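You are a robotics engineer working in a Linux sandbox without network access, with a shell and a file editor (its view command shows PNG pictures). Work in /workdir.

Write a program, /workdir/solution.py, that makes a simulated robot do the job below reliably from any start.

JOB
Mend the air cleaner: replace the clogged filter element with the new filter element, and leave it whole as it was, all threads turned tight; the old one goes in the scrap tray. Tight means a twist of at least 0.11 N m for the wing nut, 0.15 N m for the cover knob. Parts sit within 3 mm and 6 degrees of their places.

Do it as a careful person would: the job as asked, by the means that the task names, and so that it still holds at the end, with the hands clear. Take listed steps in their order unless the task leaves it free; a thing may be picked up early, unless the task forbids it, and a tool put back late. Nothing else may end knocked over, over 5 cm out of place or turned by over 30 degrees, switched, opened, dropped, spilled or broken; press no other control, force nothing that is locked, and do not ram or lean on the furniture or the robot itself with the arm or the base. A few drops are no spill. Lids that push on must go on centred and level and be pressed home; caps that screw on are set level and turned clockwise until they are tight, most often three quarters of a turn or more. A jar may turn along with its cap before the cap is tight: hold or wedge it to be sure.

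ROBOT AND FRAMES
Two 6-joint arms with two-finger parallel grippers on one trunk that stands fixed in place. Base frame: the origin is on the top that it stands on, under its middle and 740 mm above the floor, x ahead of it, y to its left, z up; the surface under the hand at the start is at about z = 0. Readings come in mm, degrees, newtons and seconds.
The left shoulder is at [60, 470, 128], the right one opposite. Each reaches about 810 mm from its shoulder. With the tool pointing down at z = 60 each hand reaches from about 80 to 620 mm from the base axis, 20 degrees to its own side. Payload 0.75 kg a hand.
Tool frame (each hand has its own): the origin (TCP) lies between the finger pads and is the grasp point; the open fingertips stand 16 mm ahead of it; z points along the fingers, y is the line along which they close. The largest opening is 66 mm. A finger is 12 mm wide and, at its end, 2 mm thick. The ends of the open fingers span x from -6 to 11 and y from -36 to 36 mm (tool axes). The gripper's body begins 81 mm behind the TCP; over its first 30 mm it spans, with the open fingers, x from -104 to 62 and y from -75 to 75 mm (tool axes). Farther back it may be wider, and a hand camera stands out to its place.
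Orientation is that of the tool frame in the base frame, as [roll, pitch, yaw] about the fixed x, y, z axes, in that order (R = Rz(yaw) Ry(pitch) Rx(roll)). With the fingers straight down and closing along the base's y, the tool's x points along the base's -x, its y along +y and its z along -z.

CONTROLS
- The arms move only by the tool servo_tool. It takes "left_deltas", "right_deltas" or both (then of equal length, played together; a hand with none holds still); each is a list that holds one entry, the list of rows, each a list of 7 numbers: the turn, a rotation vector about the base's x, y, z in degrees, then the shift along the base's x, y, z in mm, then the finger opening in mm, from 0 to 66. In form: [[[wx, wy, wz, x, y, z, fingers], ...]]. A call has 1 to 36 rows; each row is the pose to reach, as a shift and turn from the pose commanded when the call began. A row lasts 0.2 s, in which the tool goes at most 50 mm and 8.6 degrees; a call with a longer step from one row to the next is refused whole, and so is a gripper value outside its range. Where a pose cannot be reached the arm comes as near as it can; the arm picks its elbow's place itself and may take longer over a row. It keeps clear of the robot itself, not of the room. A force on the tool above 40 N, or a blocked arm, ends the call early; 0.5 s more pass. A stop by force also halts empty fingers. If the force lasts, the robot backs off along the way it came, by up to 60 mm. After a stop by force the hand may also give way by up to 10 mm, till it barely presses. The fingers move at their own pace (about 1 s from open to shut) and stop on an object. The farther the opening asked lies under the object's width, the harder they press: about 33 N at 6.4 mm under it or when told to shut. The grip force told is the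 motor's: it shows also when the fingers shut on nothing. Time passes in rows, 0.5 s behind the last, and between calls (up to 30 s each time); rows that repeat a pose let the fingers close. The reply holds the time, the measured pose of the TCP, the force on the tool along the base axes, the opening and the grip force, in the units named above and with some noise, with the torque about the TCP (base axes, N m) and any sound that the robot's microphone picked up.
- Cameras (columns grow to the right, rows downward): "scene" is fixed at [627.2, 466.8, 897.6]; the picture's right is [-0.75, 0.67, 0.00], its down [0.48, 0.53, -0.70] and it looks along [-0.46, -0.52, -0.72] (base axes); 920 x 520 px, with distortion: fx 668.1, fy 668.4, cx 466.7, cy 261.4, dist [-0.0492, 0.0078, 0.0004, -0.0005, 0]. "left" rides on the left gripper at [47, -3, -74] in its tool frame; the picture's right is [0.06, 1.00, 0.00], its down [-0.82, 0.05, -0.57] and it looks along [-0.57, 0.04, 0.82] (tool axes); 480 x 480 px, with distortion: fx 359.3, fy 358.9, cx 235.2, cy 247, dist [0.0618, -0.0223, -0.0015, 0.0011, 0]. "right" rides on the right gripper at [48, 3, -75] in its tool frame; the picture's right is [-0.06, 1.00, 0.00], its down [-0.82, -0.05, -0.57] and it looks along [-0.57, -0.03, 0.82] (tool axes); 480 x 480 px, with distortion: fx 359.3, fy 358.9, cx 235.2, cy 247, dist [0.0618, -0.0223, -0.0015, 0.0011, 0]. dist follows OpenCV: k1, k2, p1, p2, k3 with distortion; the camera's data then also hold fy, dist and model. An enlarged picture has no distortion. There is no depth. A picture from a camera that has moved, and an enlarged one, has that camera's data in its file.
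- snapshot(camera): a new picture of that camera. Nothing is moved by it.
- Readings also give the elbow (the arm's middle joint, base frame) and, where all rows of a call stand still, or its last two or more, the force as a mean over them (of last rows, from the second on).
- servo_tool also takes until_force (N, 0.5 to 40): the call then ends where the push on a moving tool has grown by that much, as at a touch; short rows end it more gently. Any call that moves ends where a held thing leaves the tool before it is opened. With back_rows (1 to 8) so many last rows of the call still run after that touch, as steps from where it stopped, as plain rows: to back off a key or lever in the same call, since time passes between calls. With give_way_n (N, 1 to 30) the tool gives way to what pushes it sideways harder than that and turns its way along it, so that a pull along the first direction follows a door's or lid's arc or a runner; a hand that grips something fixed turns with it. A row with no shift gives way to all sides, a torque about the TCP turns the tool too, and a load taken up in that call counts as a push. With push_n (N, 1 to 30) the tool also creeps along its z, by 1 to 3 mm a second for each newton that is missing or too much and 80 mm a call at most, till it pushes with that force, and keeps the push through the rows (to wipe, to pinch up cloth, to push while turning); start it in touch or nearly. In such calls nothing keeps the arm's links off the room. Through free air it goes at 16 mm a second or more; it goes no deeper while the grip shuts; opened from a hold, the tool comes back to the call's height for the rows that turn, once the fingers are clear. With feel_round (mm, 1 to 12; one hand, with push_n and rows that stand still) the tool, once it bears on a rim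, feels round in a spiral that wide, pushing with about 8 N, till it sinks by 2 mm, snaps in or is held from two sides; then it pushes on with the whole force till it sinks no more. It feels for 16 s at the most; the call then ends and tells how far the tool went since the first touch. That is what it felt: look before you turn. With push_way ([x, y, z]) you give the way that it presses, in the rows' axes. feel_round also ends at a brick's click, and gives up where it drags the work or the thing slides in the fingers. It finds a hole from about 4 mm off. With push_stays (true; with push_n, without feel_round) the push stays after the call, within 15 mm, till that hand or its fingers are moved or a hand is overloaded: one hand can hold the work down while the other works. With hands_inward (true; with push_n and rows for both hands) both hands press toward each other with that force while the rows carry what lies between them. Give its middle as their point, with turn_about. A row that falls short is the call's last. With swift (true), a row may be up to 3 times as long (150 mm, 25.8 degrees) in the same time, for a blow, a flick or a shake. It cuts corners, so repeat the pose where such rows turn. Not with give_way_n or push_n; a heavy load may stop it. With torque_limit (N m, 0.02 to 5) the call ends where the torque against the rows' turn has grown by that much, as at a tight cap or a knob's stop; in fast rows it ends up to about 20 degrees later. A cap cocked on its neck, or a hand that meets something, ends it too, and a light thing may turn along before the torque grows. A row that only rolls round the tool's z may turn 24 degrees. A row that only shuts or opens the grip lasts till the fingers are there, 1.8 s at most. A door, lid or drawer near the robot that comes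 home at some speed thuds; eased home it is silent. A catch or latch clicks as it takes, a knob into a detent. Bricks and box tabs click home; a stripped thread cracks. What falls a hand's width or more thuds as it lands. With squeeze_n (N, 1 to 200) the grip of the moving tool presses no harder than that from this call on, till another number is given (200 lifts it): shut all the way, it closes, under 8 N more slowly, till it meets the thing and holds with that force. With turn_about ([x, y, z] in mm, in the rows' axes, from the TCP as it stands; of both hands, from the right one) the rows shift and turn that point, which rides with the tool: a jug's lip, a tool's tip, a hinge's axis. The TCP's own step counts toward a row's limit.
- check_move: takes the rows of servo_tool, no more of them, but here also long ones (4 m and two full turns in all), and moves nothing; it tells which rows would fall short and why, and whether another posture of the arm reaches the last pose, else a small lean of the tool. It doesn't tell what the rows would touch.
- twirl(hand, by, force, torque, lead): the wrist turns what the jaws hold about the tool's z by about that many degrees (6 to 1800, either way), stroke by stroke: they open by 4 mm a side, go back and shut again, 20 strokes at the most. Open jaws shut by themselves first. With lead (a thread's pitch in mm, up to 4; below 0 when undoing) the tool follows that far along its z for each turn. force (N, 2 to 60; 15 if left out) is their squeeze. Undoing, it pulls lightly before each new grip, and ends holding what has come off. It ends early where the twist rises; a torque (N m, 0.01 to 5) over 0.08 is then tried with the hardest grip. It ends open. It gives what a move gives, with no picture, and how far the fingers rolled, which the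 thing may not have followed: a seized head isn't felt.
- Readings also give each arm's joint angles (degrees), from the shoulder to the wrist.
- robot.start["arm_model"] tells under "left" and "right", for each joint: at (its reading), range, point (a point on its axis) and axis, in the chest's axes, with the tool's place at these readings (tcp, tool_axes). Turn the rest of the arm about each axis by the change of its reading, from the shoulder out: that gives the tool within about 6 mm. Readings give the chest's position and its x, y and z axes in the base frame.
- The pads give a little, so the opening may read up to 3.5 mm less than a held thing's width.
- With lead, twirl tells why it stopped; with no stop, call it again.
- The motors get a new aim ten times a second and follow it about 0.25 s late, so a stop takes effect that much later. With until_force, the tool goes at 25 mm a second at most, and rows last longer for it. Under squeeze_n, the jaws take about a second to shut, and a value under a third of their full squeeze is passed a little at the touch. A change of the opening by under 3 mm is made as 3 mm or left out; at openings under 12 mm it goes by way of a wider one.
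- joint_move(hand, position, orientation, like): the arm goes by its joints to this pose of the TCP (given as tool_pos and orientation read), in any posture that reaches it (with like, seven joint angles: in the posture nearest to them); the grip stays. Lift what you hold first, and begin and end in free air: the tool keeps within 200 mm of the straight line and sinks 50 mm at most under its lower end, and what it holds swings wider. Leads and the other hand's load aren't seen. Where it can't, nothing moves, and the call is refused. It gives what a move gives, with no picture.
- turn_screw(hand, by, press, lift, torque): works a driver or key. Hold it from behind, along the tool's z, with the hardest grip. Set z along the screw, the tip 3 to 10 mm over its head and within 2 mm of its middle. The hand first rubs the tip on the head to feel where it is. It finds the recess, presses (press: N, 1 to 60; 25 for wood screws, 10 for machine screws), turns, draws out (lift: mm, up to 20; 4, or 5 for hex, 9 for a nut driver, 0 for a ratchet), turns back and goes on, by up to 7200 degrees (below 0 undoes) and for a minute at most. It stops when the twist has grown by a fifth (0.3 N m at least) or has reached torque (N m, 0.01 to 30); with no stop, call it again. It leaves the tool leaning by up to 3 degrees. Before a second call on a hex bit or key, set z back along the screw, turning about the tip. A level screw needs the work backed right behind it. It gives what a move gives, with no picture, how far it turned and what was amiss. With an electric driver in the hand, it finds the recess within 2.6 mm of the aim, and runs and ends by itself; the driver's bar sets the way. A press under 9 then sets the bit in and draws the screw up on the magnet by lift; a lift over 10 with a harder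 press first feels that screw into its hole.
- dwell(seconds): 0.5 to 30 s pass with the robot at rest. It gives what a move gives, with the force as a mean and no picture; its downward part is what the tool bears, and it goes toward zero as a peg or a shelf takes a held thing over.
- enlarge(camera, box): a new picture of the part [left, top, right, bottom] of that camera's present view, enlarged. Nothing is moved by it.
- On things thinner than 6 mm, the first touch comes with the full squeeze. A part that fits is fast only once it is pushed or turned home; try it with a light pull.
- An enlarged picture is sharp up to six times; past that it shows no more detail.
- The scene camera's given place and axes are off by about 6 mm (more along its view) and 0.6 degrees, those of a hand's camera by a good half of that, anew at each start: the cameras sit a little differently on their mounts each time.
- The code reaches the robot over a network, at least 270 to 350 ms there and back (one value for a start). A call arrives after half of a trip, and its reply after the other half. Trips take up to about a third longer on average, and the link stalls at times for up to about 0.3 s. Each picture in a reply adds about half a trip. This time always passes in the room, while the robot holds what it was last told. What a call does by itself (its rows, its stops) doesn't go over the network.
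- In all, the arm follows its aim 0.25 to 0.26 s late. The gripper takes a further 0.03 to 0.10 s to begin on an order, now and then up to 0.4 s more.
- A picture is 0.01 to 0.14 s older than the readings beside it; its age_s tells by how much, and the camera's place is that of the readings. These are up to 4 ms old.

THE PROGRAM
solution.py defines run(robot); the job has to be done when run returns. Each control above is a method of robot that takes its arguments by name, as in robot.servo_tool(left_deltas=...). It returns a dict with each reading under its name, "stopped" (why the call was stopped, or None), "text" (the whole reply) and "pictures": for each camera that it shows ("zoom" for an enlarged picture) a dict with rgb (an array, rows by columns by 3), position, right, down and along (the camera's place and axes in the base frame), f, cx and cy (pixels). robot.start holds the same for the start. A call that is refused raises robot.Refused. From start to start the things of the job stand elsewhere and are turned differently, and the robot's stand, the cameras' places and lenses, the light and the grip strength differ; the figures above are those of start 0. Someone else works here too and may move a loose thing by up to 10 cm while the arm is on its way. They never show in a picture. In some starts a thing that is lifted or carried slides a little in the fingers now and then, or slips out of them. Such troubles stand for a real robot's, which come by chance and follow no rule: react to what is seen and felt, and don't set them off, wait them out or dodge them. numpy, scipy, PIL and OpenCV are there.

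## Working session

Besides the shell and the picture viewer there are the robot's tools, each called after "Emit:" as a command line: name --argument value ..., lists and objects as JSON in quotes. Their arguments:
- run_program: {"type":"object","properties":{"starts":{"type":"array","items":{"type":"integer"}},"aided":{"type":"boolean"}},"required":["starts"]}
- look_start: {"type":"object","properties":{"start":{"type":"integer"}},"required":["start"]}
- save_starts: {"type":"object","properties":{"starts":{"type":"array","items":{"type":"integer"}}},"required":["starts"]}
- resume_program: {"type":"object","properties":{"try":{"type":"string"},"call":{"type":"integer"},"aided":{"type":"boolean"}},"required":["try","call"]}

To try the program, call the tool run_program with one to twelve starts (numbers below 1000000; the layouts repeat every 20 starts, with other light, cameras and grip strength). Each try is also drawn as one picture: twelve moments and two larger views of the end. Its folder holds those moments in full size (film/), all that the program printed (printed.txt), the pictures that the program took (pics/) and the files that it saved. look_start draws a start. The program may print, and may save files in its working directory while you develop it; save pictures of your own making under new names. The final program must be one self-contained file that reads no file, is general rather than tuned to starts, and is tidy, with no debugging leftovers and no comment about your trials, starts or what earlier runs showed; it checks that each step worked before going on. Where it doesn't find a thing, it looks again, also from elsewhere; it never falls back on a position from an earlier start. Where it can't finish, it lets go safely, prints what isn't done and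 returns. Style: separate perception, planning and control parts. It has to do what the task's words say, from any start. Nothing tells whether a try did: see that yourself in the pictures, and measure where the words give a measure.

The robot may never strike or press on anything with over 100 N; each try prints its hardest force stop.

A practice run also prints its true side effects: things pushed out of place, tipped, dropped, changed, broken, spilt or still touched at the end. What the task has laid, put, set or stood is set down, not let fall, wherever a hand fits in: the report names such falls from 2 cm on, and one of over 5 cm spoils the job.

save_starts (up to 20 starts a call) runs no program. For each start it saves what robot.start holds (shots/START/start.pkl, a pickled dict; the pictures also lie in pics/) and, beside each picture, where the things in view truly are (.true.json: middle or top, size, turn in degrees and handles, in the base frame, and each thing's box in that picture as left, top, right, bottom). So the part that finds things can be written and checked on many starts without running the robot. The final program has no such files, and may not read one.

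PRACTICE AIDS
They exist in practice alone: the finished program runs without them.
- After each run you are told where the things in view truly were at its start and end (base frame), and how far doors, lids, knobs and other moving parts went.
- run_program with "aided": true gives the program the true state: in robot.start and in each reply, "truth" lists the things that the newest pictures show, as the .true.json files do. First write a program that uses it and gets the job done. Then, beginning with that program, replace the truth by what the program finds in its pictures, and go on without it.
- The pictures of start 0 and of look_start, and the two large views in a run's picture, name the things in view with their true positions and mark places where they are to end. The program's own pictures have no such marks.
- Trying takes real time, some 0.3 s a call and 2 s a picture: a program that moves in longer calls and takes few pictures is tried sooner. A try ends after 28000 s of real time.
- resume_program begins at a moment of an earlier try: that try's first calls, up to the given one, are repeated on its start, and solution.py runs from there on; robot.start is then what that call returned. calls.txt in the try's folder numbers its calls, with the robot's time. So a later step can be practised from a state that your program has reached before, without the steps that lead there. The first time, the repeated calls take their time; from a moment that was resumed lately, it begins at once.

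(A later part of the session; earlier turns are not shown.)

```bash
cd /workdir; cat src/b_shapes.py src/d_plan.py src/z_run.py; cat dev/hook.py dev/m_job.py dev/x11.py dev/x10.py dev/lg.sh dev/build.sh
```

```text
# ======================================================================
# Shapes of the things: convex pieces, listed from the bottom up, with the
# origin under the middle and x along the long side. A piece without a
# colour only hides what lies behind it.
# ======================================================================

Piece = namedtuple("Piece", "colour points")


def oval(length, width, z, centre=(0, 0)):
    """Level outline with half-round ends; a circle if length and width are equal."""
    angles = np.radians(np.r_[np.linspace(-90, 90, 17), np.linspace(90, 270, 17)])
    ends = np.repeat([1, -1], 17) * (length - width) / 2
    return np.c_[centre[0] + ends + width / 2 * np.cos(angles),
                 centre[1] + width / 2 * np.sin(angles), np.full(34, float(z))]


def oblong(length, width, z):
    return np.array([[i * length / 2, j * width / 2, z] for i, j in ((1, 1), (-1, 1), (-1, -1), (1, -1))], float)


def block(colour, length, width, low, high, bevel=0.0, outline=oval, **where):
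    """A prism whose top and bottom edges are bevelled."""
    levels = ((low, bevel), (low + bevel, 0), (high - bevel, 0), (high, bevel))
    return Piece(colour, np.vstack([outline(length - 2 * cut, width - 2 * cut, z, **where) for z, cut in levels]))


def face(colour, length, width, z):
    return Piece(colour, oval(length, width, z))


def placed(shape, where):
    return [Piece(piece.colour, carried(where, piece.points)) for piece in shape]


def plain(shape):
    return [Piece(None, piece.points) for piece in shape]


def corners_of(shape):
    return np.vstack([piece.points for piece in shape])


def mirrored(piece, axis):
    return [piece, Piece(piece.colour, piece.points * (1 - 2 * np.eye(3)[axis]))]


def fingers(opening):
    """Both fingers in the hand's axes."""
    corners = np.array([[x, y, 16.2] for x in (5.7, -4.2) for y in (-0.1, 1.6)]
                       + [[x, y, -54] for x in (21.1, -25.5) for y in (4.9, 28.2)])
    return mirrored(Piece("black", corners + [0, opening / 2, 0]), 1)


def finger_roots(opening):
    corners = np.array([[x, y, z] for x in (24, -30) for y in (22, 60) for z in (-44, -60)])
    return mirrored(Piece(None, corners + [0, opening / 2, 0]), 1)


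def element(colour):
    return [block(None, 83, 45, 0, 41), block(colour, 83.5, 45.6, 41, 46, 0.9)]


def star_knob():
    levels = ((15.8, 4.4), (17.4, 7), (17.4, 18.4), (14.3, 22))
    return [block("dark grey", 18, 18, 0, 6)] + [
        Piece("dark grey", np.array([radius * along(phase + angle) + [0, 0, z]
                                     for radius, z in levels for angle in range(0, 360, 60)])) for phase in (0, 30)]


def wing_nut():
    """Its upright faces mirror what lies around, so only those that look up have a colour."""
    crest = [(4.5, 7.8), (13, 17.3), (17.7, 17.3)]
    sides, top = (np.array([[x, y, z] for x, z in profile for y in (-1.4, 1.4)])
                  for profile in (crest + [(19, 12), (7, 1)], crest))
    return ([block(None, 15.8, 15.8, 0, 7.8)] + mirrored(Piece(None, sides), 0)
            + [face("grey", 15.8, 15.8, 7.8), face("not grey", 8.8, 8.8, 7.8)] + mirrored(Piece("grey", top), 0))


PLATE = [block("green", 190, 120, 0, 10, 0.5, oblong)] + [
    block("grey", 8.7, 8.7, 10, 16.5, 0.8, centre=(i * 83.1, j * 48.1)) for i in (1, -1) for j in (1, -1)
] + [block(None, 127, 84, 10, 30)]
STUD_TIP = 117.0
TRAY_FLOOR = 4.0


class Thing:
    """period is the turn after which it looks the same (0 if it is round); colour is what it is sought by."""

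    def __init__(self, name, shape, period, colour=None):
        self.name, self.shape, self.period = name, shape, period
        self.height = corners_of(shape)[:, 2].max()
        self.colour = colour or next((piece.colour for piece in shape if piece.colour), None)


class Part(Thing):
    """A loose part of the cleaner.

    seat: the height of its underside on the cleaner; bore: how far above that its hole meets the stud;
    hold: the height of the hand above its underside; width, opening, squeeze: how it is gripped.
    """

    def __init__(self, name, shape, period, seat, bore, hold, width, opening, squeeze=200):
        super().__init__(name, shape, period)
        self.seat, self.bore, self.hold = seat, bore, hold
        self.width, self.opening, self.squeeze = width, opening, squeeze
        self.bulky = width > 40  # the fingers line up with its sides, and it blocks the hand's view


KNOB = Part("cover knob", star_knob(), 30, seat=110, bore=0, hold=21, width=33, opening=50)
COVER = Part("cover", [block("red", 118.2, 76, 3, 49), block("red", 67.6, 52.6, 45, 84, 3.3)], 180,
             seat=26, bore=80, hold=78, width=51.5, opening=66)
NUT = Part("wing nut", wing_nut(), 180, seat=84, bore=0, hold=18.4, width=15, opening=50)
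WASHER = Part("wide washer", [block("yellow", 34, 34, 0, 4, 0.5)], 0,
              seat=80, bore=0, hold=15, width=34, opening=52)
SEAL = Part("sealing washer", [block("blue", 27.5, 27.5, 0, 8, 0.9)], 0,
            seat=72, bore=0, hold=18.2, width=27, opening=44, squeeze=10)
OLD_ELEMENT = Part("clogged filter element", element("brown"), 180,
                   seat=26, bore=42, hold=53.5, width=44.6, opening=54, squeeze=12)
NEW_ELEMENT = Part("new filter element", element("orange"), 180,
                   seat=26, bore=42, hold=53.5, width=44.6, opening=54, squeeze=12)
PARTS = (KNOB, COVER, NUT, WASHER, SEAL, OLD_ELEMENT, NEW_ELEMENT)
TIGHT = {NUT: 0.11, KNOB: 0.15}  # N m
PITCH, THREAD_LENGTH = 1.05, 6.8

SLEEVE = Thing("foam sleeve", [block(None, 96.5, 58.3, 0, 34), face("pale", 96.5, 58.3, 34),
                               face("not pale", 86, 47.5, 34)], 180)
CLEANER = Thing("air cleaner", PLATE + placed(COVER.shape, pose([0, 0, COVER.seat]))
                + placed(KNOB.shape, pose([0, 0, KNOB.seat])), 180, "red")
TRAY = Thing("scrap tray", [block(None, 160, 120, 0, 30, 0, oblong), Piece("grey", oblong(158, 118, 30))], 180)
POST = Thing("post", [block(None, 90, 90, 0, 500)], 0)
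RESERVED = Thing("room for the old element", plain(OLD_ELEMENT.shape), 180)


def stud(above):
    return [block(None, 6, 6, above, STUD_TIP)] if above < STUD_TIP else []


# ======================================================================
# Planning: free room on the bench
# ======================================================================

CELL = 5
CORNER = np.array([-300, -750])
TALL = 500.0


def hand_boxes(opening):
    """The room that a hand needs: least x, greatest x, half width (hand's axes) and height of the underside."""
    return [(-10, 10, opening / 2 + 8, -17), (-17, 15, opening / 2 + 18, 5), (-28, 24, opening / 2 + 34, 30),
            (20, 85, 32, 55), (-108, 60, 78, 76)]


def bench_opening(part):
    return min(66.0, part.width + 24)


class Bench:
    """The poses of the things on the bench, and a map of where bare wood has been seen."""

    def __init__(self):
        self.cells = np.moveaxis(np.mgrid[:200, :300], 0, -1) * CELL + CORNER
        self.bare = np.zeros(self.cells.shape[:2], bool)
        self.places = {}

    def _cells_under(self, view, mask):
        """The cells that the marked pixels of a view show, without specks."""
        points = np.c_[self.cells.reshape(-1, 2), np.zeros(self.bare.size)]
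        pixels = view.pixels(points).astype(np.float32).reshape(self.cells.shape)
        marked = cv2.remap(mask.astype(np.float32), pixels, None, cv2.INTER_LINEAR) > 0.5
        steep = np.linalg.norm(self.cells - view.camera[:2, 3], axis=2) < 1.8 * view.camera[2, 3]
        return cv2.morphologyEx((marked & steep).astype(np.uint8), cv2.MORPH_OPEN, np.ones((3, 3))) > 0

    def _footprint(self, points):
        mask = np.zeros(self.bare.shape, np.uint8)
        cv2.fillConvexPoly(mask, cv2.convexHull(np.round((points[:, :2] - CORNER)[:, ::-1] / CELL).astype(np.int32)), 1)
        return mask

    def _pieces(self, without=()):
        return [piece for thing, where in self.places.items() if thing not in without
                for piece in placed(thing.shape, where)]

    def add_view(self, view):
        self.bare |= self._cells_under(view, view.likeness("wood"))

    def surprises(self, view, position):
        """The cells around a position that count as bare but show something that is not on the map."""
        unknown = (view.likeness("wood") < 0.5) & ~view.hidden & (view.paint(self._pieces([RESERVED]), 10) < 0)
        return self._cells_under(view, unknown) & self.bare & (np.linalg.norm(self.cells - position[:2], axis=2) < 120)

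    def put(self, thing, where):
        """Note where a thing has been seen, if it has. The bench counts as bare under it and right around it."""
        if where is not None:
            self.places[thing] = where
            self.bare |= cv2.dilate(self._footprint(carried(where, corners_of(thing.shape))), np.ones((9, 9))) > 0

    def obstacles(self, *without):
        """Points (x, y, height) of the things. Where no bare wood has been seen, something tall is taken to stand."""
        bare = cv2.morphologyEx(self.bare.astype(np.uint8), cv2.MORPH_CLOSE, np.ones((7, 7)))
        heights = np.where(bare, 0.0, TALL)
        for piece in self._pieces(without):
            heights = np.maximum(heights, self._footprint(piece.points) * piece.points[:, 2].max())
        return np.c_[self.cells[heights > 0], heights[heights > 0]]


def clearance(obstacles, hand, boxes):
    """The least sideways distance from the boxes of a hand to what stands higher than their undersides."""
    near = obstacles[np.abs(obstacles[:, :2] - hand[:2, 3]).max(axis=1) < 180]
    x, y = ((near[:, :2] - hand[:2, 3]) @ hand[:2, :2]).T
    return min(np.min(np.maximum.reduce([low - x, x - high, np.abs(y) - half])[near[:, 2] > hand[2, 3] + underside],
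                      initial=60.0) for low, high, half, underside in boxes)


def plan_grip(obstacles, arm, part, where, wanted):
    """The hand's pose for a part at that place: as clear as can be, and near the wanted heading."""
    position = where[:3, 3] + [0, 0, part.hold]
    headings = yaw_of(where) + np.array([0, 180]) if part.period == 180 else wanted + np.arange(-90, 91, 15)
    hands = [downward(position, heading) for heading in headings]
    return max((hand for hand in hands if abs(arm.twist(hand)) < 160), key=lambda hand: (
        min(15.0, clearance(obstacles, hand, hand_boxes(bench_opening(part))))
        - abs(wrapped(heading_of(hand) - wanted)) / 30))


def can_take(arm, part, position, margin=0):
    top = position + [0, 0, part.hold + 66]
    return arm.reach_left(top) > margin and norm((top - arm.shoulder)[:2]) > 130 + 10 * margin


def plan_place(obstacles, arms, part, heading, near):
    """A roomy place for a part, close to a point, where each of the arms can take it."""
    length, width, _ = np.ptp(corners_of(part.shape), axis=0)
    room = 60 if part.height > 60 else 35
    outline = [(-length / 2, length / 2, width / 2, -TALL)]
    positions = np.array([[x, y, 0.0] for x in range(40, 500, 10) for y in range(-400, 401, 10)])
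    best, best_score = None, -np.inf
    for position in positions[np.argsort(np.linalg.norm(positions - near, axis=1))]:
        distance = norm(position - near)
        if -distance < best_score:
            break
        if not all(can_take(arm, part, position, 8) for arm in arms):
            continue
        hands = [downward(position + [0, 0, part.hold], arm.facing(position, heading)) for arm in arms]
        free = min(clearance(obstacles, hand, hand_boxes(bench_opening(part))) for hand in hands)
        apart = clearance(obstacles, hands[0], outline)
        score = 20 * min(0, free - 15) + 8 * min(0, apart - room) - distance
        if free > 0 and apart > 8 and score > best_score:
            best, best_score = upright(position, heading), score
    if best is None:
        raise Trouble(f"there is no room for the {part.name}")
    return best


def run(robot):
    job = Job(robot)
    try:
        job.mend()
    except (Trouble, robot.Refused) as trouble:
        print(f"Stopped because {trouble}.")
        print("Not done: " + "; ".join(f"{verb} the {part.name}" for verb, _, part in job.to_do) + ".")
    job.leave()


# ---- dev hook ----
import pickle as _pk, sys as _sys
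np.set_printoptions(precision=2, suppress=True, linewidth=200)
LOG=[]; _F=open('dev.txt','w'); RESUME=None; CUTAT=-1
def say(*a):
    print(' '.join(' '.join(str(x).split()) for x in a),file=_F,flush=True)
class Spy:
    def __init__(s,robot):
        s.r=robot; s.start=robot.start; s.Refused=robot.Refused; s.n=0; s.t=0; s.old=[]
        if RESUME:
            import glob
            rec=_pk.load(open(glob.glob('/workdir/runs/%s*/replies.pkl'%RESUME[0])[0],'rb')); s.start=rec[0]; s.old=rec[1:RESUME[1]+1]
        s.rec=[s.start]; s.truth=s.start.get('truth',[]); s.known={t['name']:t for t in s.truth}; SPY[:]=[s]
    def __getattr__(s,name):
        def f(**kw):
            if s.n==CUTAT and not CUT: CUT.append(1); say('===== cut'); raise Cut()
            r=s.old[s.n] if s.n<len(s.old) else getattr(s.r,name)(**kw)
            s.n+=1; s.rec.append(r)
            if 'truth' in r and r.get('pictures'): s.truth=r['truth']; s.known.update({t['name']:t for t in s.truth})
            s.t=r.get('time',s.t); s.last=r
            return r
        return f
SPY=[]; CUT=[]
class Cut(BaseException): pass
def truth(robot,name):
    for t in robot.known.values():
        if name in t['name']: return t
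def tr(robot,*names):
    for t in robot.truth:
        if any(n in t['name'] for n in names): say('   TRUE',t['name'],t.get('centre'),'yaw',t['yaw'],'tilt',t.get('tilt'),t.get('foot_top_z'))
_play=Arm.play
def play(s,rows,**o):
    ok=_play(s,rows,**o); T=s.hand; f=_sys._getframe(1); st=[]
    while f and len(st)<4 and f.f_code.co_name not in('run','<module>'):
        if f.f_code.co_name not in('_step','_follow'): st.append(f.f_code.co_name)
        f=f.f_back
    snd=[l for l in s.robot.last['text'].split('\n') if l and not l.startswith(('left_','right_','chest','time','stops so','stopped')) and 'joints allow' not in l]
    say(s.robot.n,'t%.0f'%s.robot.t,s.side[0],'<'.join(st[:3]),np.round(T[:3,3],1),'h%.0f'%heading_of(T),'tl%.1f'%tilt_of(T),'lag',np.round(s._lag()[[1,2,4]],1),'F',np.round(s.force).astype(int),'Tz',s.torque[2],'w',s.width,(s.stopped or '')[:110],snd or '')
    return ok
Arm.play=play
_look=Arm.look
def callers(k=3,skip=('_step','_follow','<genexpr>','<listcomp>')):
    f=_sys._getframe(2); st=[]
    while f and len(st)<k and f.f_code.co_name not in('run','<module>'):
        if f.f_code.co_name not in skip: st.append(f.f_code.co_name)
        f=f.f_back
    return '<'.join(st)
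def look(s):
    v=_look(s); v.n=s.robot.n
    LOG.append(dict(n=s.robot.n,side=s.side,truth=s.robot.last.get('truth'),camera=v.camera,mount=s.mount,hand=s.hand,read=s.read,width=s.width,by=callers(),tag=s.part.name if s.part else '',gains=v.gains,frame=frame(),seen=[]))
    return v
JOB=[]
def frame():
    """true frame -> the program's frame"""
    if not JOB or JOB[0].cleaner is None: return np.eye(4)
    if len(JOB)<2:
        t=truth(SPY[0],'cleaner cover')
        if not t: return np.eye(4)
        y=yaw_of(JOB[0].cleaner); JOB.append(JOB[0].cleaner@inverse(upright([*t['centre'][:2],0],y+wrapped(t['yaw']-y,180)))); say('frame',gap(np.eye(4),JOB[1]))
    return JOB[1]
THINGS=(*PARTS,SLEEVE,TRAY)
_locate=locate
def locate(view,shape,guess,*a,**k):
    r=_locate(view,shape,guess,*a,**k); p=next((p for p in THINGS if p.shape is shape),None)
    name=p.name if p else 'stack'; t=truth(SPY[0],'cleaner cover' if name=='cover' else name) if SPY else None; d=''
    if t and t in SPY[0].truth and r.support:
        h=(p.height if p else 30)/2; c=carried(inverse(frame()),carried(r.pose,[0,0,h])); per=p.period if p else 180
        d='ERR %s yaw %.1f tilt %.1f/%s'%(np.round(c-t['centre'],1),wrapped(yaw_of(inverse(frame())@r.pose)-t['yaw'],per) if per else 0,tilt_of(r.pose),t.get('tilt'))
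    if r.support and (min(r[1:3])>.5 or 'find' not in callers(1)) or 'find' not in callers(1): say('   SEE',name,callers(2),'c%.2f s%.2f v%.2f'%r[1:4],np.round(r.pose[:3,3],1),'moved',np.round(gap(guess,r.pose),1),d)
    if LOG and getattr(view,'n',0)==LOG[-1]['n']: LOG[-1]['seen'].append((name,guess,r.pose,r[1:3],a,k))
    return r
_ji=Job.__init__
def _j(s,robot): JOB[:]=[s]; _ji(s,robot)
Job.__init__=_j
_ti=Trouble.__init__
def _t(s,*a): say('!!! TROUBLE',callers(4),*a); Exception.__init__(s,*a)
Trouble.__init__=_t
TAG=['']
Arm.look=look
def save(): _pk.dump(LOG,open('log.pkl','wb')); JOB and _pk.dump(dict(bare=JOB[0].bench.bare,things={k.name:[tuple(p) for p in placed(k.shape,v)] for k,v in JOB[0].bench.places.items()},errors=[a.errors for a in JOB[0].arms],cleaner=JOB[0].cleaner),open('bench.pkl','wb')); _pk.dump(SPY[0].rec,open('replies.pkl','wb'))
_sur=Bench.surprises
def sur(s,view,p):
    r=_sur(s,view,p)
    if r.any(): say('!!! SURPRISE',callers(4),'view',view.n,'cells',r.sum(),'at',s.cells[r].mean(0),'near',p)
    return r
Bench.surprises=sur
_att=Job.attempt
def att(s,step,part):
    say('=== STEP',step.__name__,part.name,'call',s.robot.n,'t',s.robot.t); r=_att(s,step,part)
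    if step.__name__=='install':
        for t in s.robot.truth:
            if any(k in t['name'] for k in ('element','sleeve','washer','nut','cover')) and norm(carried(frame(),t['centre'])[:2]-s.axis[:2])<20:
                say('   END',t['name'],np.round(carried(frame(),t['centre'])-s.axis,1),'yaw',t['yaw'],'tilt',t.get('tilt'))
    return r
Job.attempt=att
def run(robot):
    robot=Spy(robot)
    try:
        j=Job(robot)
        try: j.mend(); say('DONE',robot.t)
        except (Trouble,robot.Refused) as t: say('FAILED',t)
        j.leave()
    finally: save()
def run(robot):
    robot=Spy(robot); out=[]
    try:
        j=Job(robot); yaw=truth(robot,'cleaner cover')['yaw']
        arm=j.arms[1 if yaw>0 else 0]; side=np.sign(arm.shoulder[1]); S=arm.shoulder*[1,1,0]
        def sync():
            T=arm.command@inverse(PADS); t0=robot.t; before=arm.hand; lag=arm._lag()
            r=robot.joint_move(hand=arm.side,position=T[:3,3].tolist(),orientation=Rotation.from_matrix(T[:3,:3]).as_euler('xyz',degrees=True).tolist(),like=robot.last[arm.side+'_joint angles'])
            arm._note(r); say('RES sync dt %.1f'%(robot.t-t0),'moved',gap(before,arm.hand),'lag',lag,arm._lag(),[l for l in r['text'].split('\n') if not l.startswith(('left_','right_','chest','time')) and 'allow' not in l])
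        def probe(tag):
            T=arm.hand; res=[]
            for w in (1,-1):
                L=[]
                for k in range(4):
                    q=arm.angles; arm._step(w*np.array([.5,.6,.6,.6,-.6,.6])*[1,1,1,1,1,1]); 
                    if k: L.append(arm._lag())
                res.append(np.mean(L,0)); sd=np.std(L,0)
            say('RES',tag,'sag',(res[0]+res[1])/2,'slack',np.abs(res[0]-res[1])/2,'sd',sd)
        def at(r,z,h): return downward(S+r*along(side*10)+[0,0,z],side*10+h)
        arm.travel(at(400,200,0),at(400,130,0),opening=30); probe('initial')
        sync(); probe('synced')
        for r,z,h in ((220,60,0),(300,60,0),(400,60,0),(500,60,0),(500,130,0),(400,130,0),(400,130,150),(400,130,-90),(300,130,0),(300,220,0),(480,220,0)):
            arm.travel(at(r,z+20,h),at(r,z,h)); probe((r,z,h))
        arm.travel(at(400,130,0))
        arm.play([nudged(arm.command,[0,0,-30])],until_force=0.5); say('RES stop',arm.stopped,arm._lag())
        probe('after stop'); arm.travel(at(400,130,150)); probe('after stop 150'); sync(); probe('synced 150'); arm.travel(at(400,130,0)); probe('synced 0')
    finally: save()
def run(robot):
    robot=Spy(robot); rng=np.random.default_rng(1); out=[]
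    try:
        j=Job(robot); c=np.array(truth(robot,'cleaner cover')['centre'])*[1,1,0]; yaw=truth(robot,'cleaner cover')['yaw']
        arm=j.arms[1 if yaw>0 else 0]; side=np.sign(arm.shoulder[1]); r=norm((c-arm.shoulder)[:2])
        p=arm.shoulder*[1,1,0]+r*along(-side*25); h=arm.bearing(p)+wrapped(yaw-arm.bearing(c),180)
        for k in range(10):
            arm.travel(downward(p+[*rng.uniform(-120,20,1),*rng.uniform(-60,60,1),170],h),opening=30)
            T=downward(p+[0,0,132],h)
            arm.travel(nudged(T,[0,0,34])); arm.hover(T,13); e0=gap(arm.hand,T)
            T=nudged(T,[*rng.normal(0,.8,2),0])
            arm.glide(nudged(T,[0,0,4]),longest=4); e1=gap(arm.hand,T); n=robot.n
            arm.trim(T); e2=gap(arm.hand,T); n=robot.n-n; z=arm.hand[2,3]
            arm.glide(nudged(T,[0,0,0]),longest=4); e3=gap(arm.hand,T)
            left=arm.glide(nudged(T,[0,0,-50]),longest=3.5,force=4)
            say('RES',k,'hover',np.round(e0,1),'glide',np.round(e1[:3],1),'trim',n,np.round(e2[:2],1),'gate',np.round(e3,1),'left %.1f'%left,'end',np.round(gap(arm.hand,T),1))
            left=arm.glide(nudged(T,[0,0,-20]),longest=8,force=10)
            arm.rise(40)
        say('RES sag',arm.sag,arm.slack,arm.drag)
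        A=downward(arm.shoulder*[1,1,0]+500*along(-side*10)+[0,0,250],0)
        def raw(d):
            r=robot.servo_tool(**{arm.side+'_deltas':[[[0,0,0,*(np.array(d)*(k+1)/8).tolist(),30] for k in range(8)]]})
            say('RAW',d,r[arm.side+'_tool_pos'],r['stopped'],[l for l in r['text'].split('\n') if not l.startswith(('left_','right_','chest','time')) and 'allow' not in l])
        arm.travel(A); raw([0,0,0]); raw([300,0,0]); raw([0,0,0]); raw([-300,0,0])
        arm._note(robot.last); arm.command=arm.read
        arm.travel(downward([220,side*40,280],90)); raw([0,0,0]); raw([-160,0,0]); raw([0,0,0]); raw([160,0,0])
    finally: save()
# lg.sh RUN_START FROM TO : compact log
awk -v a=$2 -v b=$3 '/^[0-9]+ t/{n=$1} n>=a && n<=b' /workdir/runs/$1/dev.txt | sed -E 's/ t[0-9]+ [lr] / /; s/<(attempt|att)//g; s/lag \[[^]]*\] //; s/Tz [-0-9.]+ //; s/\[ /[/g; s/stopped in row [0-9]+ \([a-z ]+\): //' | cut -c1-${4:-150}
cd /workdir; cat src/[a-y]_*.py "$@" > solution.py
```

```bash
cd /workdir; cat src/c_vision.py
```

```text
# ======================================================================
# Perception: pictures, colours and outline fits
# ======================================================================

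WOOD = np.array([200.0, 170.0, 122.0])


def ramp(value, zero, one):
    return np.clip((value - zero) / (one - zero), 0, 1)


def likeness(rgb, colour):
    """How much white-balanced pixels look like one of the named colours, from 0 to 1."""
    if colour.startswith("not "):
        return 1 - likeness(rgb, colour[4:])
    red, green, blue = np.moveaxis(np.maximum(rgb, 0) + 4.0, -1, 0)
    warm, cool = np.log(red / green), np.log(blue / green)
    if colour == "wood":
        return ramp(warm, 0.0, 0.06) * ramp(warm, 0.45, 0.35) * ramp(cool, -0.14, -0.22) * ramp(green, 40, 60)
    if colour == "pale":
        return ramp(blue, 60, 130) * ramp(cool, -0.24, -0.12)
    if colour == "green":
        return ramp(warm, 0.0, -0.14) * ramp(cool, 0.15, 0.0)
    if colour == "red":
        return ramp(warm, 0.42, 0.62) * ramp(cool + 0.1 * warm, -0.34, -0.2)
    if colour == "orange":
        return ramp(warm, 0.38, 0.55) * ramp(cool, -0.12, -0.26) * ramp(red, 70, 110)
    if colour == "brown":
        return ramp(warm, 0.08, 0.18) * ramp(cool, -0.27, -0.17) * ramp(red, 200, 160)
    if colour == "yellow":
        return ramp(cool, -0.44, -0.58) * ramp(warm, 0.5, 0.35)
    if colour == "blue":
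        return ramp(cool, 0.2, 0.4)
    if colour == "grey":
        return ramp(cool, -0.24, -0.12) * ramp(cool, 0.35, 0.25) * ramp(np.abs(warm), 0.2, 0.1)
    if colour == "dark grey":
        dark = np.maximum(ramp(red, 90, 70), ramp(red, 160, 120) * ramp(cool, -0.26, -0.14))
        return dark * ramp(warm, 0.55, 0.35) * ramp(warm, -0.25, -0.12)
    if colour == "black":
        return ramp(red, 125, 85) * ramp(warm, 0.6, 0.4) * ramp(warm, -0.25, -0.12)
    raise ValueError(colour)


class View:
    """A picture without lens distortion, balanced on the colour of the bench.

    camera is the pose that it was taken from and hidden marks the pixels that show nothing of use.
    """

    def __init__(self, picture, gains=None):
        self.focal = np.array([picture["f"], picture.get("fy", picture["f"])], float)
        self.centre = np.array([picture["cx"], picture["cy"]], float)
        self.camera = pose(picture["position"], axes_of([picture["right"], picture["down"], picture["along"]]))
        rgb = np.asarray(picture["rgb"], np.float32)
        self.size = np.array(rgb.shape[1::-1])
        self.hidden = np.zeros(rgb.shape[:2], bool)
        if np.any(picture.get("dist", 0)):
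            lens = np.array([[self.focal[0], 0, self.centre[0]], [0, self.focal[1], self.centre[1]], [0, 0, 1]])
            x, y = cv2.initUndistortRectifyMap(lens, np.array(picture["dist"], float), None, lens,
                                               tuple(self.size), cv2.CV_32FC1)
            rgb = cv2.remap(rgb, x, y, cv2.INTER_CUBIC, borderMode=cv2.BORDER_REPLICATE)
            self.hidden = (x < 0) | (y < 0) | (x > self.size[0] - 1) | (y > self.size[1] - 1)
        self.gains = self._balance(rgb, gains)
        self.rgb = rgb * self.gains.astype(np.float32)
        self._likeness = {}

    @staticmethod
    def _balance(rgb, earlier):
        pixels = np.maximum(rgb[::3, ::3].reshape(-1, 3), 1)
        warm, cool = np.log(pixels[:, 0] / pixels[:, 1]), np.log(pixels[:, 2] / pixels[:, 1])
        wood = (warm > 0.03) & (warm < 0.32) & (cool < -0.17) & (cool > -0.55) & (pixels[:, 1] > 80)
        if wood.mean() < 0.08:
            return np.ones(3) if earlier is None else earlier
        return WOOD / np.median(pixels[wood], axis=0)

    def likeness(self, colour):
        if colour not in self._likeness:
            self._likeness[colour] = likeness(self.rgb, colour).astype(np.float32) * ~self.hidden
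        return self._likeness[colour]

    def pixels(self, points):
        """Where points show."""
        points = (np.atleast_2d(points) - self.camera[:3, 3]) @ self.camera[:3, :3]
        return np.clip(points[:, :2] / np.maximum(points[:, 2:], 1.0) * self.focal + self.centre, -2000, 2000)

    def on_level(self, pixels, z):
        """The points at height z that the pixels show."""
        pixels = np.atleast_2d(pixels)
        rays = np.c_[(pixels - self.centre) / self.focal, np.ones(len(pixels))] @ self.camera[:3, :3].T
        return self.camera[:3, 3] + rays * ((z - self.camera[2, 3]) / np.minimum(rays[:, 2], -1e-3))[:, None]

    def scale(self, point):
        """Pixels for one mm at a point."""
        return self.focal[0] / max(1.0, (point - self.camera[:3, 3]) @ self.camera[:3, 2])

    def paint(self, pieces, margin=0, box=None):
        """Picture of the number of the piece that each pixel shows, with -1 for none."""
        low, high = (np.zeros(2, int), self.size) if box is None else box
        canvas = np.full((high - low)[::-1], -1, np.int16)
        for number, piece in enumerate(pieces):
            hull = cv2.convexHull(np.round((self.pixels(piece.points) - low) * 8).astype(np.int32))
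            cv2.fillConvexPoly(canvas, hull, number, shift=3)
            if margin:
                cv2.polylines(canvas, [hull], True, number, 2 * margin, shift=3)
        return canvas

    def share(self, pieces):
        """How much of the coloured pieces is in view."""
        points = corners_of([piece for piece in pieces if piece.colour])
        area = cv2.contourArea(cv2.convexHull(self.pixels(points).astype(np.float32)))
        return min(1.0, np.sum((self.paint([Piece(None, points)]) >= 0) & ~self.hidden) / max(area, 1.0))

    def hide(self, pieces, margin=3):
        self.hidden = self.hidden | (self.paint(pieces, margin) >= 0)
        self._likeness = {}


Edges = namedtuple("Edges", "piece start end share normal pixel")
Fit = namedtuple("Fit", "values support error count")


def visible_edges(view, pieces):
    """Points along the outlines of the coloured pieces where two colours should meet."""
    canvas = view.paint(pieces)
    canvas[view.hidden] = len(pieces)
    canvas = np.pad(canvas, 1, constant_values=len(pieces))
    colours = np.array([piece.colour or "" for piece in pieces] + ["hidden", "bench"])
    found = []
    for number in np.flatnonzero(colours[:-2] != ""):
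        corners = view.pixels(pieces[number].points)
        start = cv2.convexHull(corners.astype(np.float32), returnPoints=False)[:, 0]
        end = np.roll(start, -1)
        sides = corners[end] - corners[start]
        lengths = np.maximum(np.linalg.norm(sides, axis=1), 1e-6)
        marks = np.r_[0, np.cumsum(lengths)]
        spots = np.arange(0, marks[-1] - 0.01, np.clip(marks[-1] / 120, 2, 6))
        side = np.searchsorted(marks, spots, side="right") - 1
        share = (spots - marks[side]) / lengths[side]
        normal = sides[side][:, ::-1] * [1, -1] / lengths[side][:, None]
        pixel = corners[start[side]] + sides[side] * share[:, None]
        keep = np.ones(len(spots), bool)
        for offset in (-3, -1.5, 1.5, 3.5):
            x, y = np.clip(np.round(pixel + normal * offset).astype(int) + 1, 0, view.size + 1).T
            shown = canvas[y, x]
            same = colours[shown] == pieces[number].colour
            keep &= same if offset < 0 else ~same & (shown < number)
        found.append([column[keep] for column in
                      (np.full(len(spots), number), start[side], end[side], share, normal, pixel)])
    return Edges(*(np.concatenate(column) for column in zip(*found)))


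def edge_offsets(view, pieces, edges, reach):
    """How far along its normal each edge point truly lies; NaN where no such edge shows."""
    steps = np.arange(-reach - 4, reach + 4.01, 0.5)
    lines = edges.pixel[:, None] + edges.normal[:, None] * steps[:, None]
    sideways = (edges.normal[:, ::-1] * [1, -1])[:, None]
    profile = np.mean([cv2.remap(view.rgb, (lines + k * sideways).astype(np.float32), None, cv2.INTER_LINEAR,
                                 borderMode=cv2.BORDER_REPLICATE) for k in (-1, 0, 1)], axis=0)
    inside = np.zeros(profile.shape[:2])
    for number in np.unique(edges.piece):
        rows = edges.piece == number
        inside[rows] = likeness(profile[rows], pieces[number].colour)
    total = np.cumsum(inside, axis=1)
    middle = np.arange(8, len(steps) - 8)
    contrast = (total[:, middle - 1] - total[:, middle - 7] - total[:, middle + 6] + total[:, middle]) / 6
    best = np.argmax(contrast - 0.25 * (steps[middle] / reach) ** 2, axis=1)
    rows = np.arange(len(best))
    window = profile[rows[:, None], middle[best][:, None] + np.arange(-5, 6)]
    change = window[:, 0] - window[:, -1]
    share = np.einsum("nkc,nc->nk", window - window[:, -1:], change) / (np.sum(change ** 2, axis=1)[:, None] + 1)
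    offset = steps[middle[best]] + (np.clip(share, 0, 1).sum(axis=1) - 5.5) / 2
    return np.where(contrast[rows, best] > 0.4, offset, np.nan)


def fit_outlines(view, scene, spread, reaches, start=None):
    """Find the values for which the pieces scene(values) match the picture.

    spread is the expected size of each value and reaches are the search widths of the rounds in pixels.
    """
    spread = np.asarray(spread, float)
    values = np.zeros(len(spread)) if start is None else np.array(start, float)
    result = Fit(values, 0.0, np.inf, 0)
    for reach in reaches:
        pieces = scene(values)
        edges = visible_edges(view, pieces)
        if len(edges.piece) < 12:
            return Fit(values, 0.0, np.inf, 0)
        offsets = edge_offsets(view, pieces, edges, reach)
        seen = np.isfinite(offsets)
        if seen.sum() < 10:
            return Fit(values, 0.0, np.inf, 0)
        first = np.cumsum([0] + [len(piece.points) for piece in pieces])[edges.piece]

        def outward(trial):
            corners = view.pixels(corners_of(scene(trial)))
            share = edges.share[:, None]
            pixel = corners[first + edges.start] * (1 - share) + corners[first + edges.end] * share
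            return np.sum((pixel - edges.pixel) * edges.normal, axis=1)[seen]

        slopes = np.array([outward(values + 0.05 * step) / 0.05 for step in np.eye(len(values))]).T
        step, misses = np.zeros(len(values)), offsets[seen]
        for scale in np.geomspace(reach, 0.25 + reach / 8, 6):
            weights = 1 / (1 + (misses / scale) ** 2) ** 2
            normal = slopes.T * weights @ slopes + np.diag(spread ** -2)
            step = np.linalg.solve(normal, slopes.T * weights @ offsets[seen] - values / spread ** 2)
            misses = offsets[seen] - slopes @ step
        values = values + step
        close = np.abs(misses) < 1.5
        result = Fit(values, float(close.sum() / len(seen)), float(np.median(np.abs(misses))), int(close.sum()))
    return result


def window(image, low, high):
    """A part of an image, black beyond its borders."""
    shift = np.array([[1.0, 0, -low[0]], [0, 1, -low[1]]])
    return cv2.warpAffine(image, shift, tuple(int(size) for size in high - low), flags=cv2.INTER_NEAREST)


Match = namedtuple("Match", "merit contrast shift")


def best_match(view, pieces, reach):
    """The pixel shift at which the pieces' colours stand out best from their surroundings.

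    The contrast is 1 at best. For the merit, what is hidden counts neither for nor against.
    """
    corners = view.pixels(corners_of(pieces))
    band = int(np.clip(np.ptp(corners, axis=0).min() / 12, 3, 14))
    low = np.maximum(corners.min(axis=0).astype(int) - band - 1, -reach - band)
    high = np.minimum(corners.max(axis=0).astype(int) + band + 2, view.size + reach + band)
    if np.any(high - low < 3):
        return Match(0.0, 0.0, np.zeros(2))
    colours = np.array([piece.colour or "" for piece in pieces] + ["bench"])
    canvas = view.paint(pieces, box=(low, high))
    seen = window((~view.hidden).astype(np.float32), low - reach, high + reach)

    def total(image, mask):
        return cv2.matchTemplate(image, mask.astype(np.float32), cv2.TM_CCORR)

    gain, shown, area = np.zeros((2 * reach + 1,) * 2), np.zeros((2 * reach + 1,) * 2), 1
    for colour in sorted({name for name in colours[:-1] if name and not name.startswith("not ")}):
        inside = (colours == colour)[canvas]
        around = (cv2.dilate(inside.astype(np.uint8), np.ones((2 * band + 1,) * 2)) > 0) & ~inside
        around &= (colours != "")[canvas]
        like = window(view.likeness(colour), low - reach, high + reach)
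        visible = total(seen, inside)
        gain += total(like, inside) - visible * total(like, around) / (total(seen, around) + 5)
        shown += visible
        area += inside.sum()
    merit = (gain - 0.4 * shown) / area
    best = np.unravel_index(np.argmax(merit), merit.shape)
    return Match(merit[best], float(gain[best] / max(shown[best], 0.3 * area)), np.array(best[::-1], float) - reach)


Sighting = namedtuple("Sighting", "pose contrast support share")
RESTING = (5, 5, 1, 0.3, 0.3, 6)


def middle_of(shape):
    """The point on the shape's axis at the height of what shows of it."""
    return np.array([0, 0, corners_of([piece for piece in shape if piece.colour])[:, 2].mean()])


def locate(view, shape, guess, radius, period=0, spread=RESTING):
    """Sighting of a shape within radius of the guess, and at any turn within the period.

    It is first shifted on its level till the colours agree. Then its outline is fitted, with
    spread as the doubt in its pose along and about its own axes.
    """
    middle = pose(middle_of(shape))
    shape, where = placed(shape, inverse(middle)), guess @ middle
    step = min(period / 6, 12)
    coarse = np.arange(-period / 2, period / 2, step) if period else [0]
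    for yaws, within in ((coarse, radius), (step * np.array([-0.6, -0.3, 0, 0.3, 0.6]) if period else [0], radius / 4)):
        reach = int(min(within * view.scale(where[:3, 3]), 150)) + 2
        trials = [where @ upright([0, 0, 0], yaw) for yaw in yaws]
        match, where = max(((best_match(view, placed(shape, trial), reach), trial) for trial in trials),
                           key=lambda pair: pair[0].merit)
        if match.contrast < 0.3:
            return Sighting(guess, match.contrast, 0.0, 0.0)
        where[:3, 3] = view.on_level(view.pixels(where[:3, 3]) + match.shift, where[2, 3])[0]
    widest = np.clip(np.ptp(view.pixels(corners_of(placed(shape, where))), axis=0).max() / 16, 3, 20)
    fit = fit_outlines(view, lambda step: placed(shape, where @ pose(step[:3], turn(step[3:]))), spread,
                       np.geomspace(widest, 2, 5))
    where = where @ pose(fit.values[:3], turn(fit.values[3:]))
    pieces = placed(shape, where)
    return Sighting(where @ inverse(middle), best_match(view, pieces, 1).contrast, fit.support, view.share(pieces))


def patches(view, thing):
    """Places on the bench where a patch of a thing's colour and of about its size shows."""
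    coloured = [piece for piece in thing.shape if piece.colour == thing.colour]
    middle = middle_of(coloured)
    mask = cv2.morphologyEx((view.likeness(thing.colour) > 0.5).astype(np.uint8), cv2.MORPH_CLOSE, np.ones((3, 3)))
    _, _, boxes, centres = cv2.connectedComponentsWithStats(mask)
    found = []
    for area, centre in zip(boxes[1:, cv2.CC_STAT_AREA], centres[1:]):
        place = view.on_level(centre, middle[2])[0] - middle
        if area >= 20 and norm(place) < 650:
            if 0.25 < area / max(1, np.sum(view.paint(placed(coloured, pose(place))) >= 0)) < 2.5:
                found.append(place)
    return found


def find(view, thing, near=None, spread=RESTING):
    """The pose of a thing that stands on the bench anywhere in the view, or None."""
    places = patches(view, thing)
    if near is not None:
        places.sort(key=lambda place: norm(place - near[:3, 3]))
    radius = np.ptp(corners_of(thing.shape)[:, 1]) / 2
    for place in places[:8]:
        guess = upright(place, 0 if near is None else yaw_of(near))
        sighting = locate(view, thing.shape, guess, radius, thing.period, spread)
        if sighting.contrast > 0.65 and sighting.support > 0.7 and sighting.share > 0.8:
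            return sighting.pose
    return None


def convincing(sighting):
    return sighting.contrast > 0.5 and sighting.support > 0.55


def fit_mount(view, told, opening):
    """The camera's true pose on the hand, from where the fingers show."""
    fit = fit_outlines(view, lambda step: placed(fingers(opening), view.camera @ inverse(nudged(told, step))),
                       [3, 3, 3, 0.3, 0.3, 0.3], (25, 25, 12, 6, 3, 2))
    return nudged(told, fit.values)
```

```bash
cd /workdir; for d in runs/031*/; do echo $d; grep RES $d/dev.txt | cut -c1-170 | sed -n '3,16p'; done 2>/dev/null | head -64; grep -n '^!!!' runs/030_start2/dev.txt | cut -c1-200
```

```text
runs/031_start0/
RES synced sag [-0.03 -0.77 -0.51 -0.03 -0.09 -0.08] slack [0.19 0.81 0.25 0.06 0.04 0.24] sd [0.05 0.12 0.16 0.09 0.16 0.22]
RES (220, 60, 0) sag [ 0.26 -0.24 -0.34 -0.06 -0.24 0.38] slack [0.01 0.48 0.29 0.22 0.19 0.17] sd [0.17 0.08 0.08 0.07 0.12 0.21]
RES (300, 60, 0) sag [ 0.02 -0.63 -0.32 0.05 -0.17 0.03] slack [0. 0.49 0.45 0.22 0.28 0.15] sd [0.17 0.15 0.05 0.11 0.02 0.2 ]
RES (400, 60, 0) sag [ 0.1 -0.81 -0.07 0.07 -0.41 0.09] slack [0.21 0.95 0.32 0.17 0.18 0.3 ] sd [0.04 0.08 0.11 0.02 0.06 0.17]
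RES (500, 60, 0) sag [-0.03 -1.07 -0.55 0. 0.01 -0.06] slack [0.13 0.98 0.18 0.03 0.07 0.18] sd [0.06 0.04 0.11 0.02 0.11 0.11]
RES (500, 130, 0) sag [-0.14 -1.03 -0.67 0.02 0.07 -0.11] slack [0.12 1.06 0.04 0.01 0.02 0.15] sd [0.03 0.07 0.03 0.05 0.1 0.13]
RES (400, 130, 0) sag [ 0.09 -0.83 -0.4 -0.07 -0.13 0.08] slack [0.24 0.74 0.4 0.07 0.16 0.14] sd [0.06 0.08 0.07 0.01 0.04 0.15]
RES (400, 130, 150) sag [ 0.1 -0.82 -0.31 -0.09 -0.19 -0.01] slack [0.17 0.86 0.22 0.12 0.13 0.19] sd [0.06 0.06 0.03 0.07 0.06 0.14]
RES (400, 130, -90) sag [ 0.06 -0.83 -0.42 -0.16 -0.11 0.09] slack [0.1 0.8 0.2 0.16 0.02 0.03] sd [0.08 0. 0.03 0.08 0.08 0.21]
RES (300, 130, 0) sag [ 0.04 -0.61 -0.25 -0.05 -0.26 -0.07] slack [0.08 0.54 0.44 0.28 0.28 0.03] sd [0.12 0.09 0.06 0.06 0.07 0.28]
RES (300, 220, 0) sag [ 0.16 -0.75 -0.21 -0.03 -0.14 0.12] slack [0.16 0.66 0.34 0.12 0.23 0.11] sd [0.14 0.01 0.1 0.1 0.15 0.1 ]
RES (480, 220, 0) sag [ 0.05 -1.37 0.27 0.03 -0.51 0.13] slack [0.14 1. 0.08 0.07 0.08 0.11] sd [0.04 0.02 0.14 0.01 0.09 0.04]
RES stop stopped in row 1 (right hand): the force on the tool changed by as much as was asked; the commanded pose now lies on the row's line, as far along as the tool got
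RES after stop sag [-0.18 0.43 -0.34 -0.01 -0.39 -0.21] slack [0.15 0.82 0.1 0.16 0.11 0.08] sd [0.01 0.05 0.05 0.08 0.09 0.19]
runs/031_start13/
RES synced sag [-0.03 -0.79 -0.46 0.03 -0.14 -0.07] slack [0.1 0.79 0.24 0.13 0.03 0.09] sd [0.09 0.11 0.12 0.19 0.16 0.23]
RES (220, 60, 0) sag [ 0.04 -0.39 -0.38 0.06 -0.12 0.15] slack [0.02 0.57 0.33 0.21 0.27 0.06] sd [0.08 0.08 0.12 0.15 0.15 0.15]
RES (300, 60, 0) sag [ 0.1 -0.6 -0.33 -0.01 -0.24 0.22] slack [0.24 0.62 0.43 0.18 0.24 0.23] sd [0.17 0.08 0.13 0.22 0.12 0.28]
RES (400, 60, 0) sag [ 0.21 -0.72 -0.17 0.07 -0.24 0.09] slack [0.28 0.91 0.49 0.36 0.2 0.04] sd [0.06 0.03 0.17 0.12 0.2 0.19]
RES (500, 60, 0) sag [ 0.24 -0.7 -0.28 0.06 -0.22 -0.08] slack [0.35 1.28 0.61 0.33 0.45 0.02] sd [0.06 0.05 0.05 0.07 0.05 0.2 ]
RES (500, 130, 0) sag [ 0.06 -1.15 -0.49 -0.03 0.01 0.05] slack [0.2 0.84 0.33 0.14 0.08 0.31] sd [0.04 0.07 0.08 0.08 0.1 0.15]
RES (400, 130, 0) sag [ 0.08 -1.03 -0.38 -0.03 0.02 -0.02] slack [0.11 0.66 0.43 0.19 0.15 0.08] sd [0.07 0.09 0.08 0.14 0.08 0.22]
RES (400, 130, 150) sag [ 0.13 -0.83 -0.31 -0.06 -0.16 0.04] slack [0.17 0.63 0.42 0.14 0.09 0.16] sd [0.11 0.01 0.09 0.1 0.11 0.07]
RES (400, 130, -90) sag [ 0.05 -0.68 -0.51 0.18 -0.08 0.03] slack [0.21 0.68 0.46 0.03 0.24 0.18] sd [0.03 0.02 0.1 0.08 0.11 0.06]
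RES (300, 130, 0) sag [ 0.3 -0.59 -0.24 -0.11 -0.22 0.24] slack [0.12 0.49 0.46 0.16 0.15 0.11] sd [0.1 0.06 0.06 0.05 0.05 0.09]
RES (300, 220, 0) sag [ 0.14 -0.55 -0.42 0.01 -0.13 0.09] slack [0.09 0.64 0.38 0.2 0.17 0.11] sd [0.04 0.06 0.11 0.13 0.15 0.06]
RES (480, 220, 0) sag [ 0.16 -1.4 -0. -0.05 -0.25 0.25] slack [0.09 0.92 0.38 0.17 0.14 0.2 ] sd [0.04 0.05 0.15 0.13 0.09 0.06]
RES stop stopped in row 1 (left hand): the force on the tool changed by as much as was asked; the commanded pose now lies on the row's line, as far along as the tool got 
RES after stop sag [-0.12 0.55 -0.18 0.05 -0.59 -0.13] slack [0.1 0.72 0.24 0.25 0.1 0.01] sd [0.05 0.09 0.1 0.08 0.1 0.13]
runs/031_start22/
RES synced sag [ 0.04 -0.78 -0.65 0.01 0.03 -0.04] slack [0.1 0.71 0.51 0.08 0.19 0.15] sd [0.05 0.1 0.04 0.05 0.02 0.17]
RES (220, 60, 0) sag [-0.06 -0.61 -0.2 -0.07 -0.1 0.03] slack [0.1 0.34 0.63 0.17 0.27 0.05] sd [0.07 0.11 0.05 0.05 0.07 0.03]
RES (300, 60, 0) sag [ 0.04 -0.68 -0.13 -0.07 -0.29 0.1 ] slack [0.24 0.56 0.35 0.02 0.02 0.19] sd [0.05 0.17 0.13 0.12 0.18 0.09]
RES (400, 60, 0) sag [-0.14 -1.16 -0.15 0.05 -0.04 -0.19] slack [0.23 0.82 0.49 0.03 0.21 0.32] sd [0.05 0.04 0.05 0.03 0.07 0.22]
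RES (500, 60, 0) sag [-0.17 -0.95 -0.66 0.02 0.04 -0.21] slack [0.13 0.9 0.38 0.11 0.15 0.19] sd [0.1 0.08 0.02 0.13 0.07 0.21]
RES (500, 130, 0) sag [-0.09 -1.24 -0.43 -0.02 -0.04 -0.2 ] slack [0.11 0.96 0.21 0.21 0.09 0.1 ] sd [0.02 0.06 0.02 0.14 0.05 0.18]
RES (400, 130, 0) sag [-0.04 -1.07 -0.26 0.02 -0.04 -0.1 ] slack [0.2 0.53 0.55 0.07 0.04 0.21] sd [0.03 0.15 0.1 0.05 0.03 0.14]
RES (400, 130, 150) sag [ 0.06 -0.98 -0.27 0.08 -0.08 -0.04] slack [0.23 0.65 0.59 0.07 0.24 0.24] sd [0.08 0.11 0.06 0.05 0.06 0.14]
RES (400, 130, -90) sag [ 0.19 -0.87 -0.5 -0.02 0.06 0.15] slack [0.13 0.61 0.47 0.13 0.12 0.09] sd [0.05 0.06 0.09 0.01 0.08 0.19]
RES (300, 130, 0) sag [ 0.08 -0.71 -0.19 0.01 -0.21 0.05] slack [0.24 0.36 0.49 0.08 0.02 0.24] sd [0.1 0.04 0.05 0.06 0.1 0.23]
RES (300, 220, 0) sag [ 0.04 -0.56 -0.22 0.07 -0.29 -0.09] slack [0.25 0.52 0.47 0.16 0.17 0.29] sd [0.05 0.02 0.05 0.03 0.11 0.09]
RES (480, 220, 0) sag [-0.03 -1.13 -0.67 0.02 0.12 0.04] slack [0.1 0.97 0.07 0.19 0.13 0.03] sd [0.05 0.07 0.23 0.16 0.19 0.07]
RES stop stopped in row 1 (right hand): the force on the tool changed by as much as was asked; the commanded pose now lies on the row's line, as far along as the tool got
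RES after stop sag [-0.36 0.27 -0.08 0.09 -0.41 -0.29] slack [0.09 0.74 0.09 0.21 0.1 0.05] sd [0.07 0.1 0.15 0.05 0.05 0.2 ]
960:!!! TROUBLE measure<slide_on<install<attempt the cover lies askew in the fingers
```

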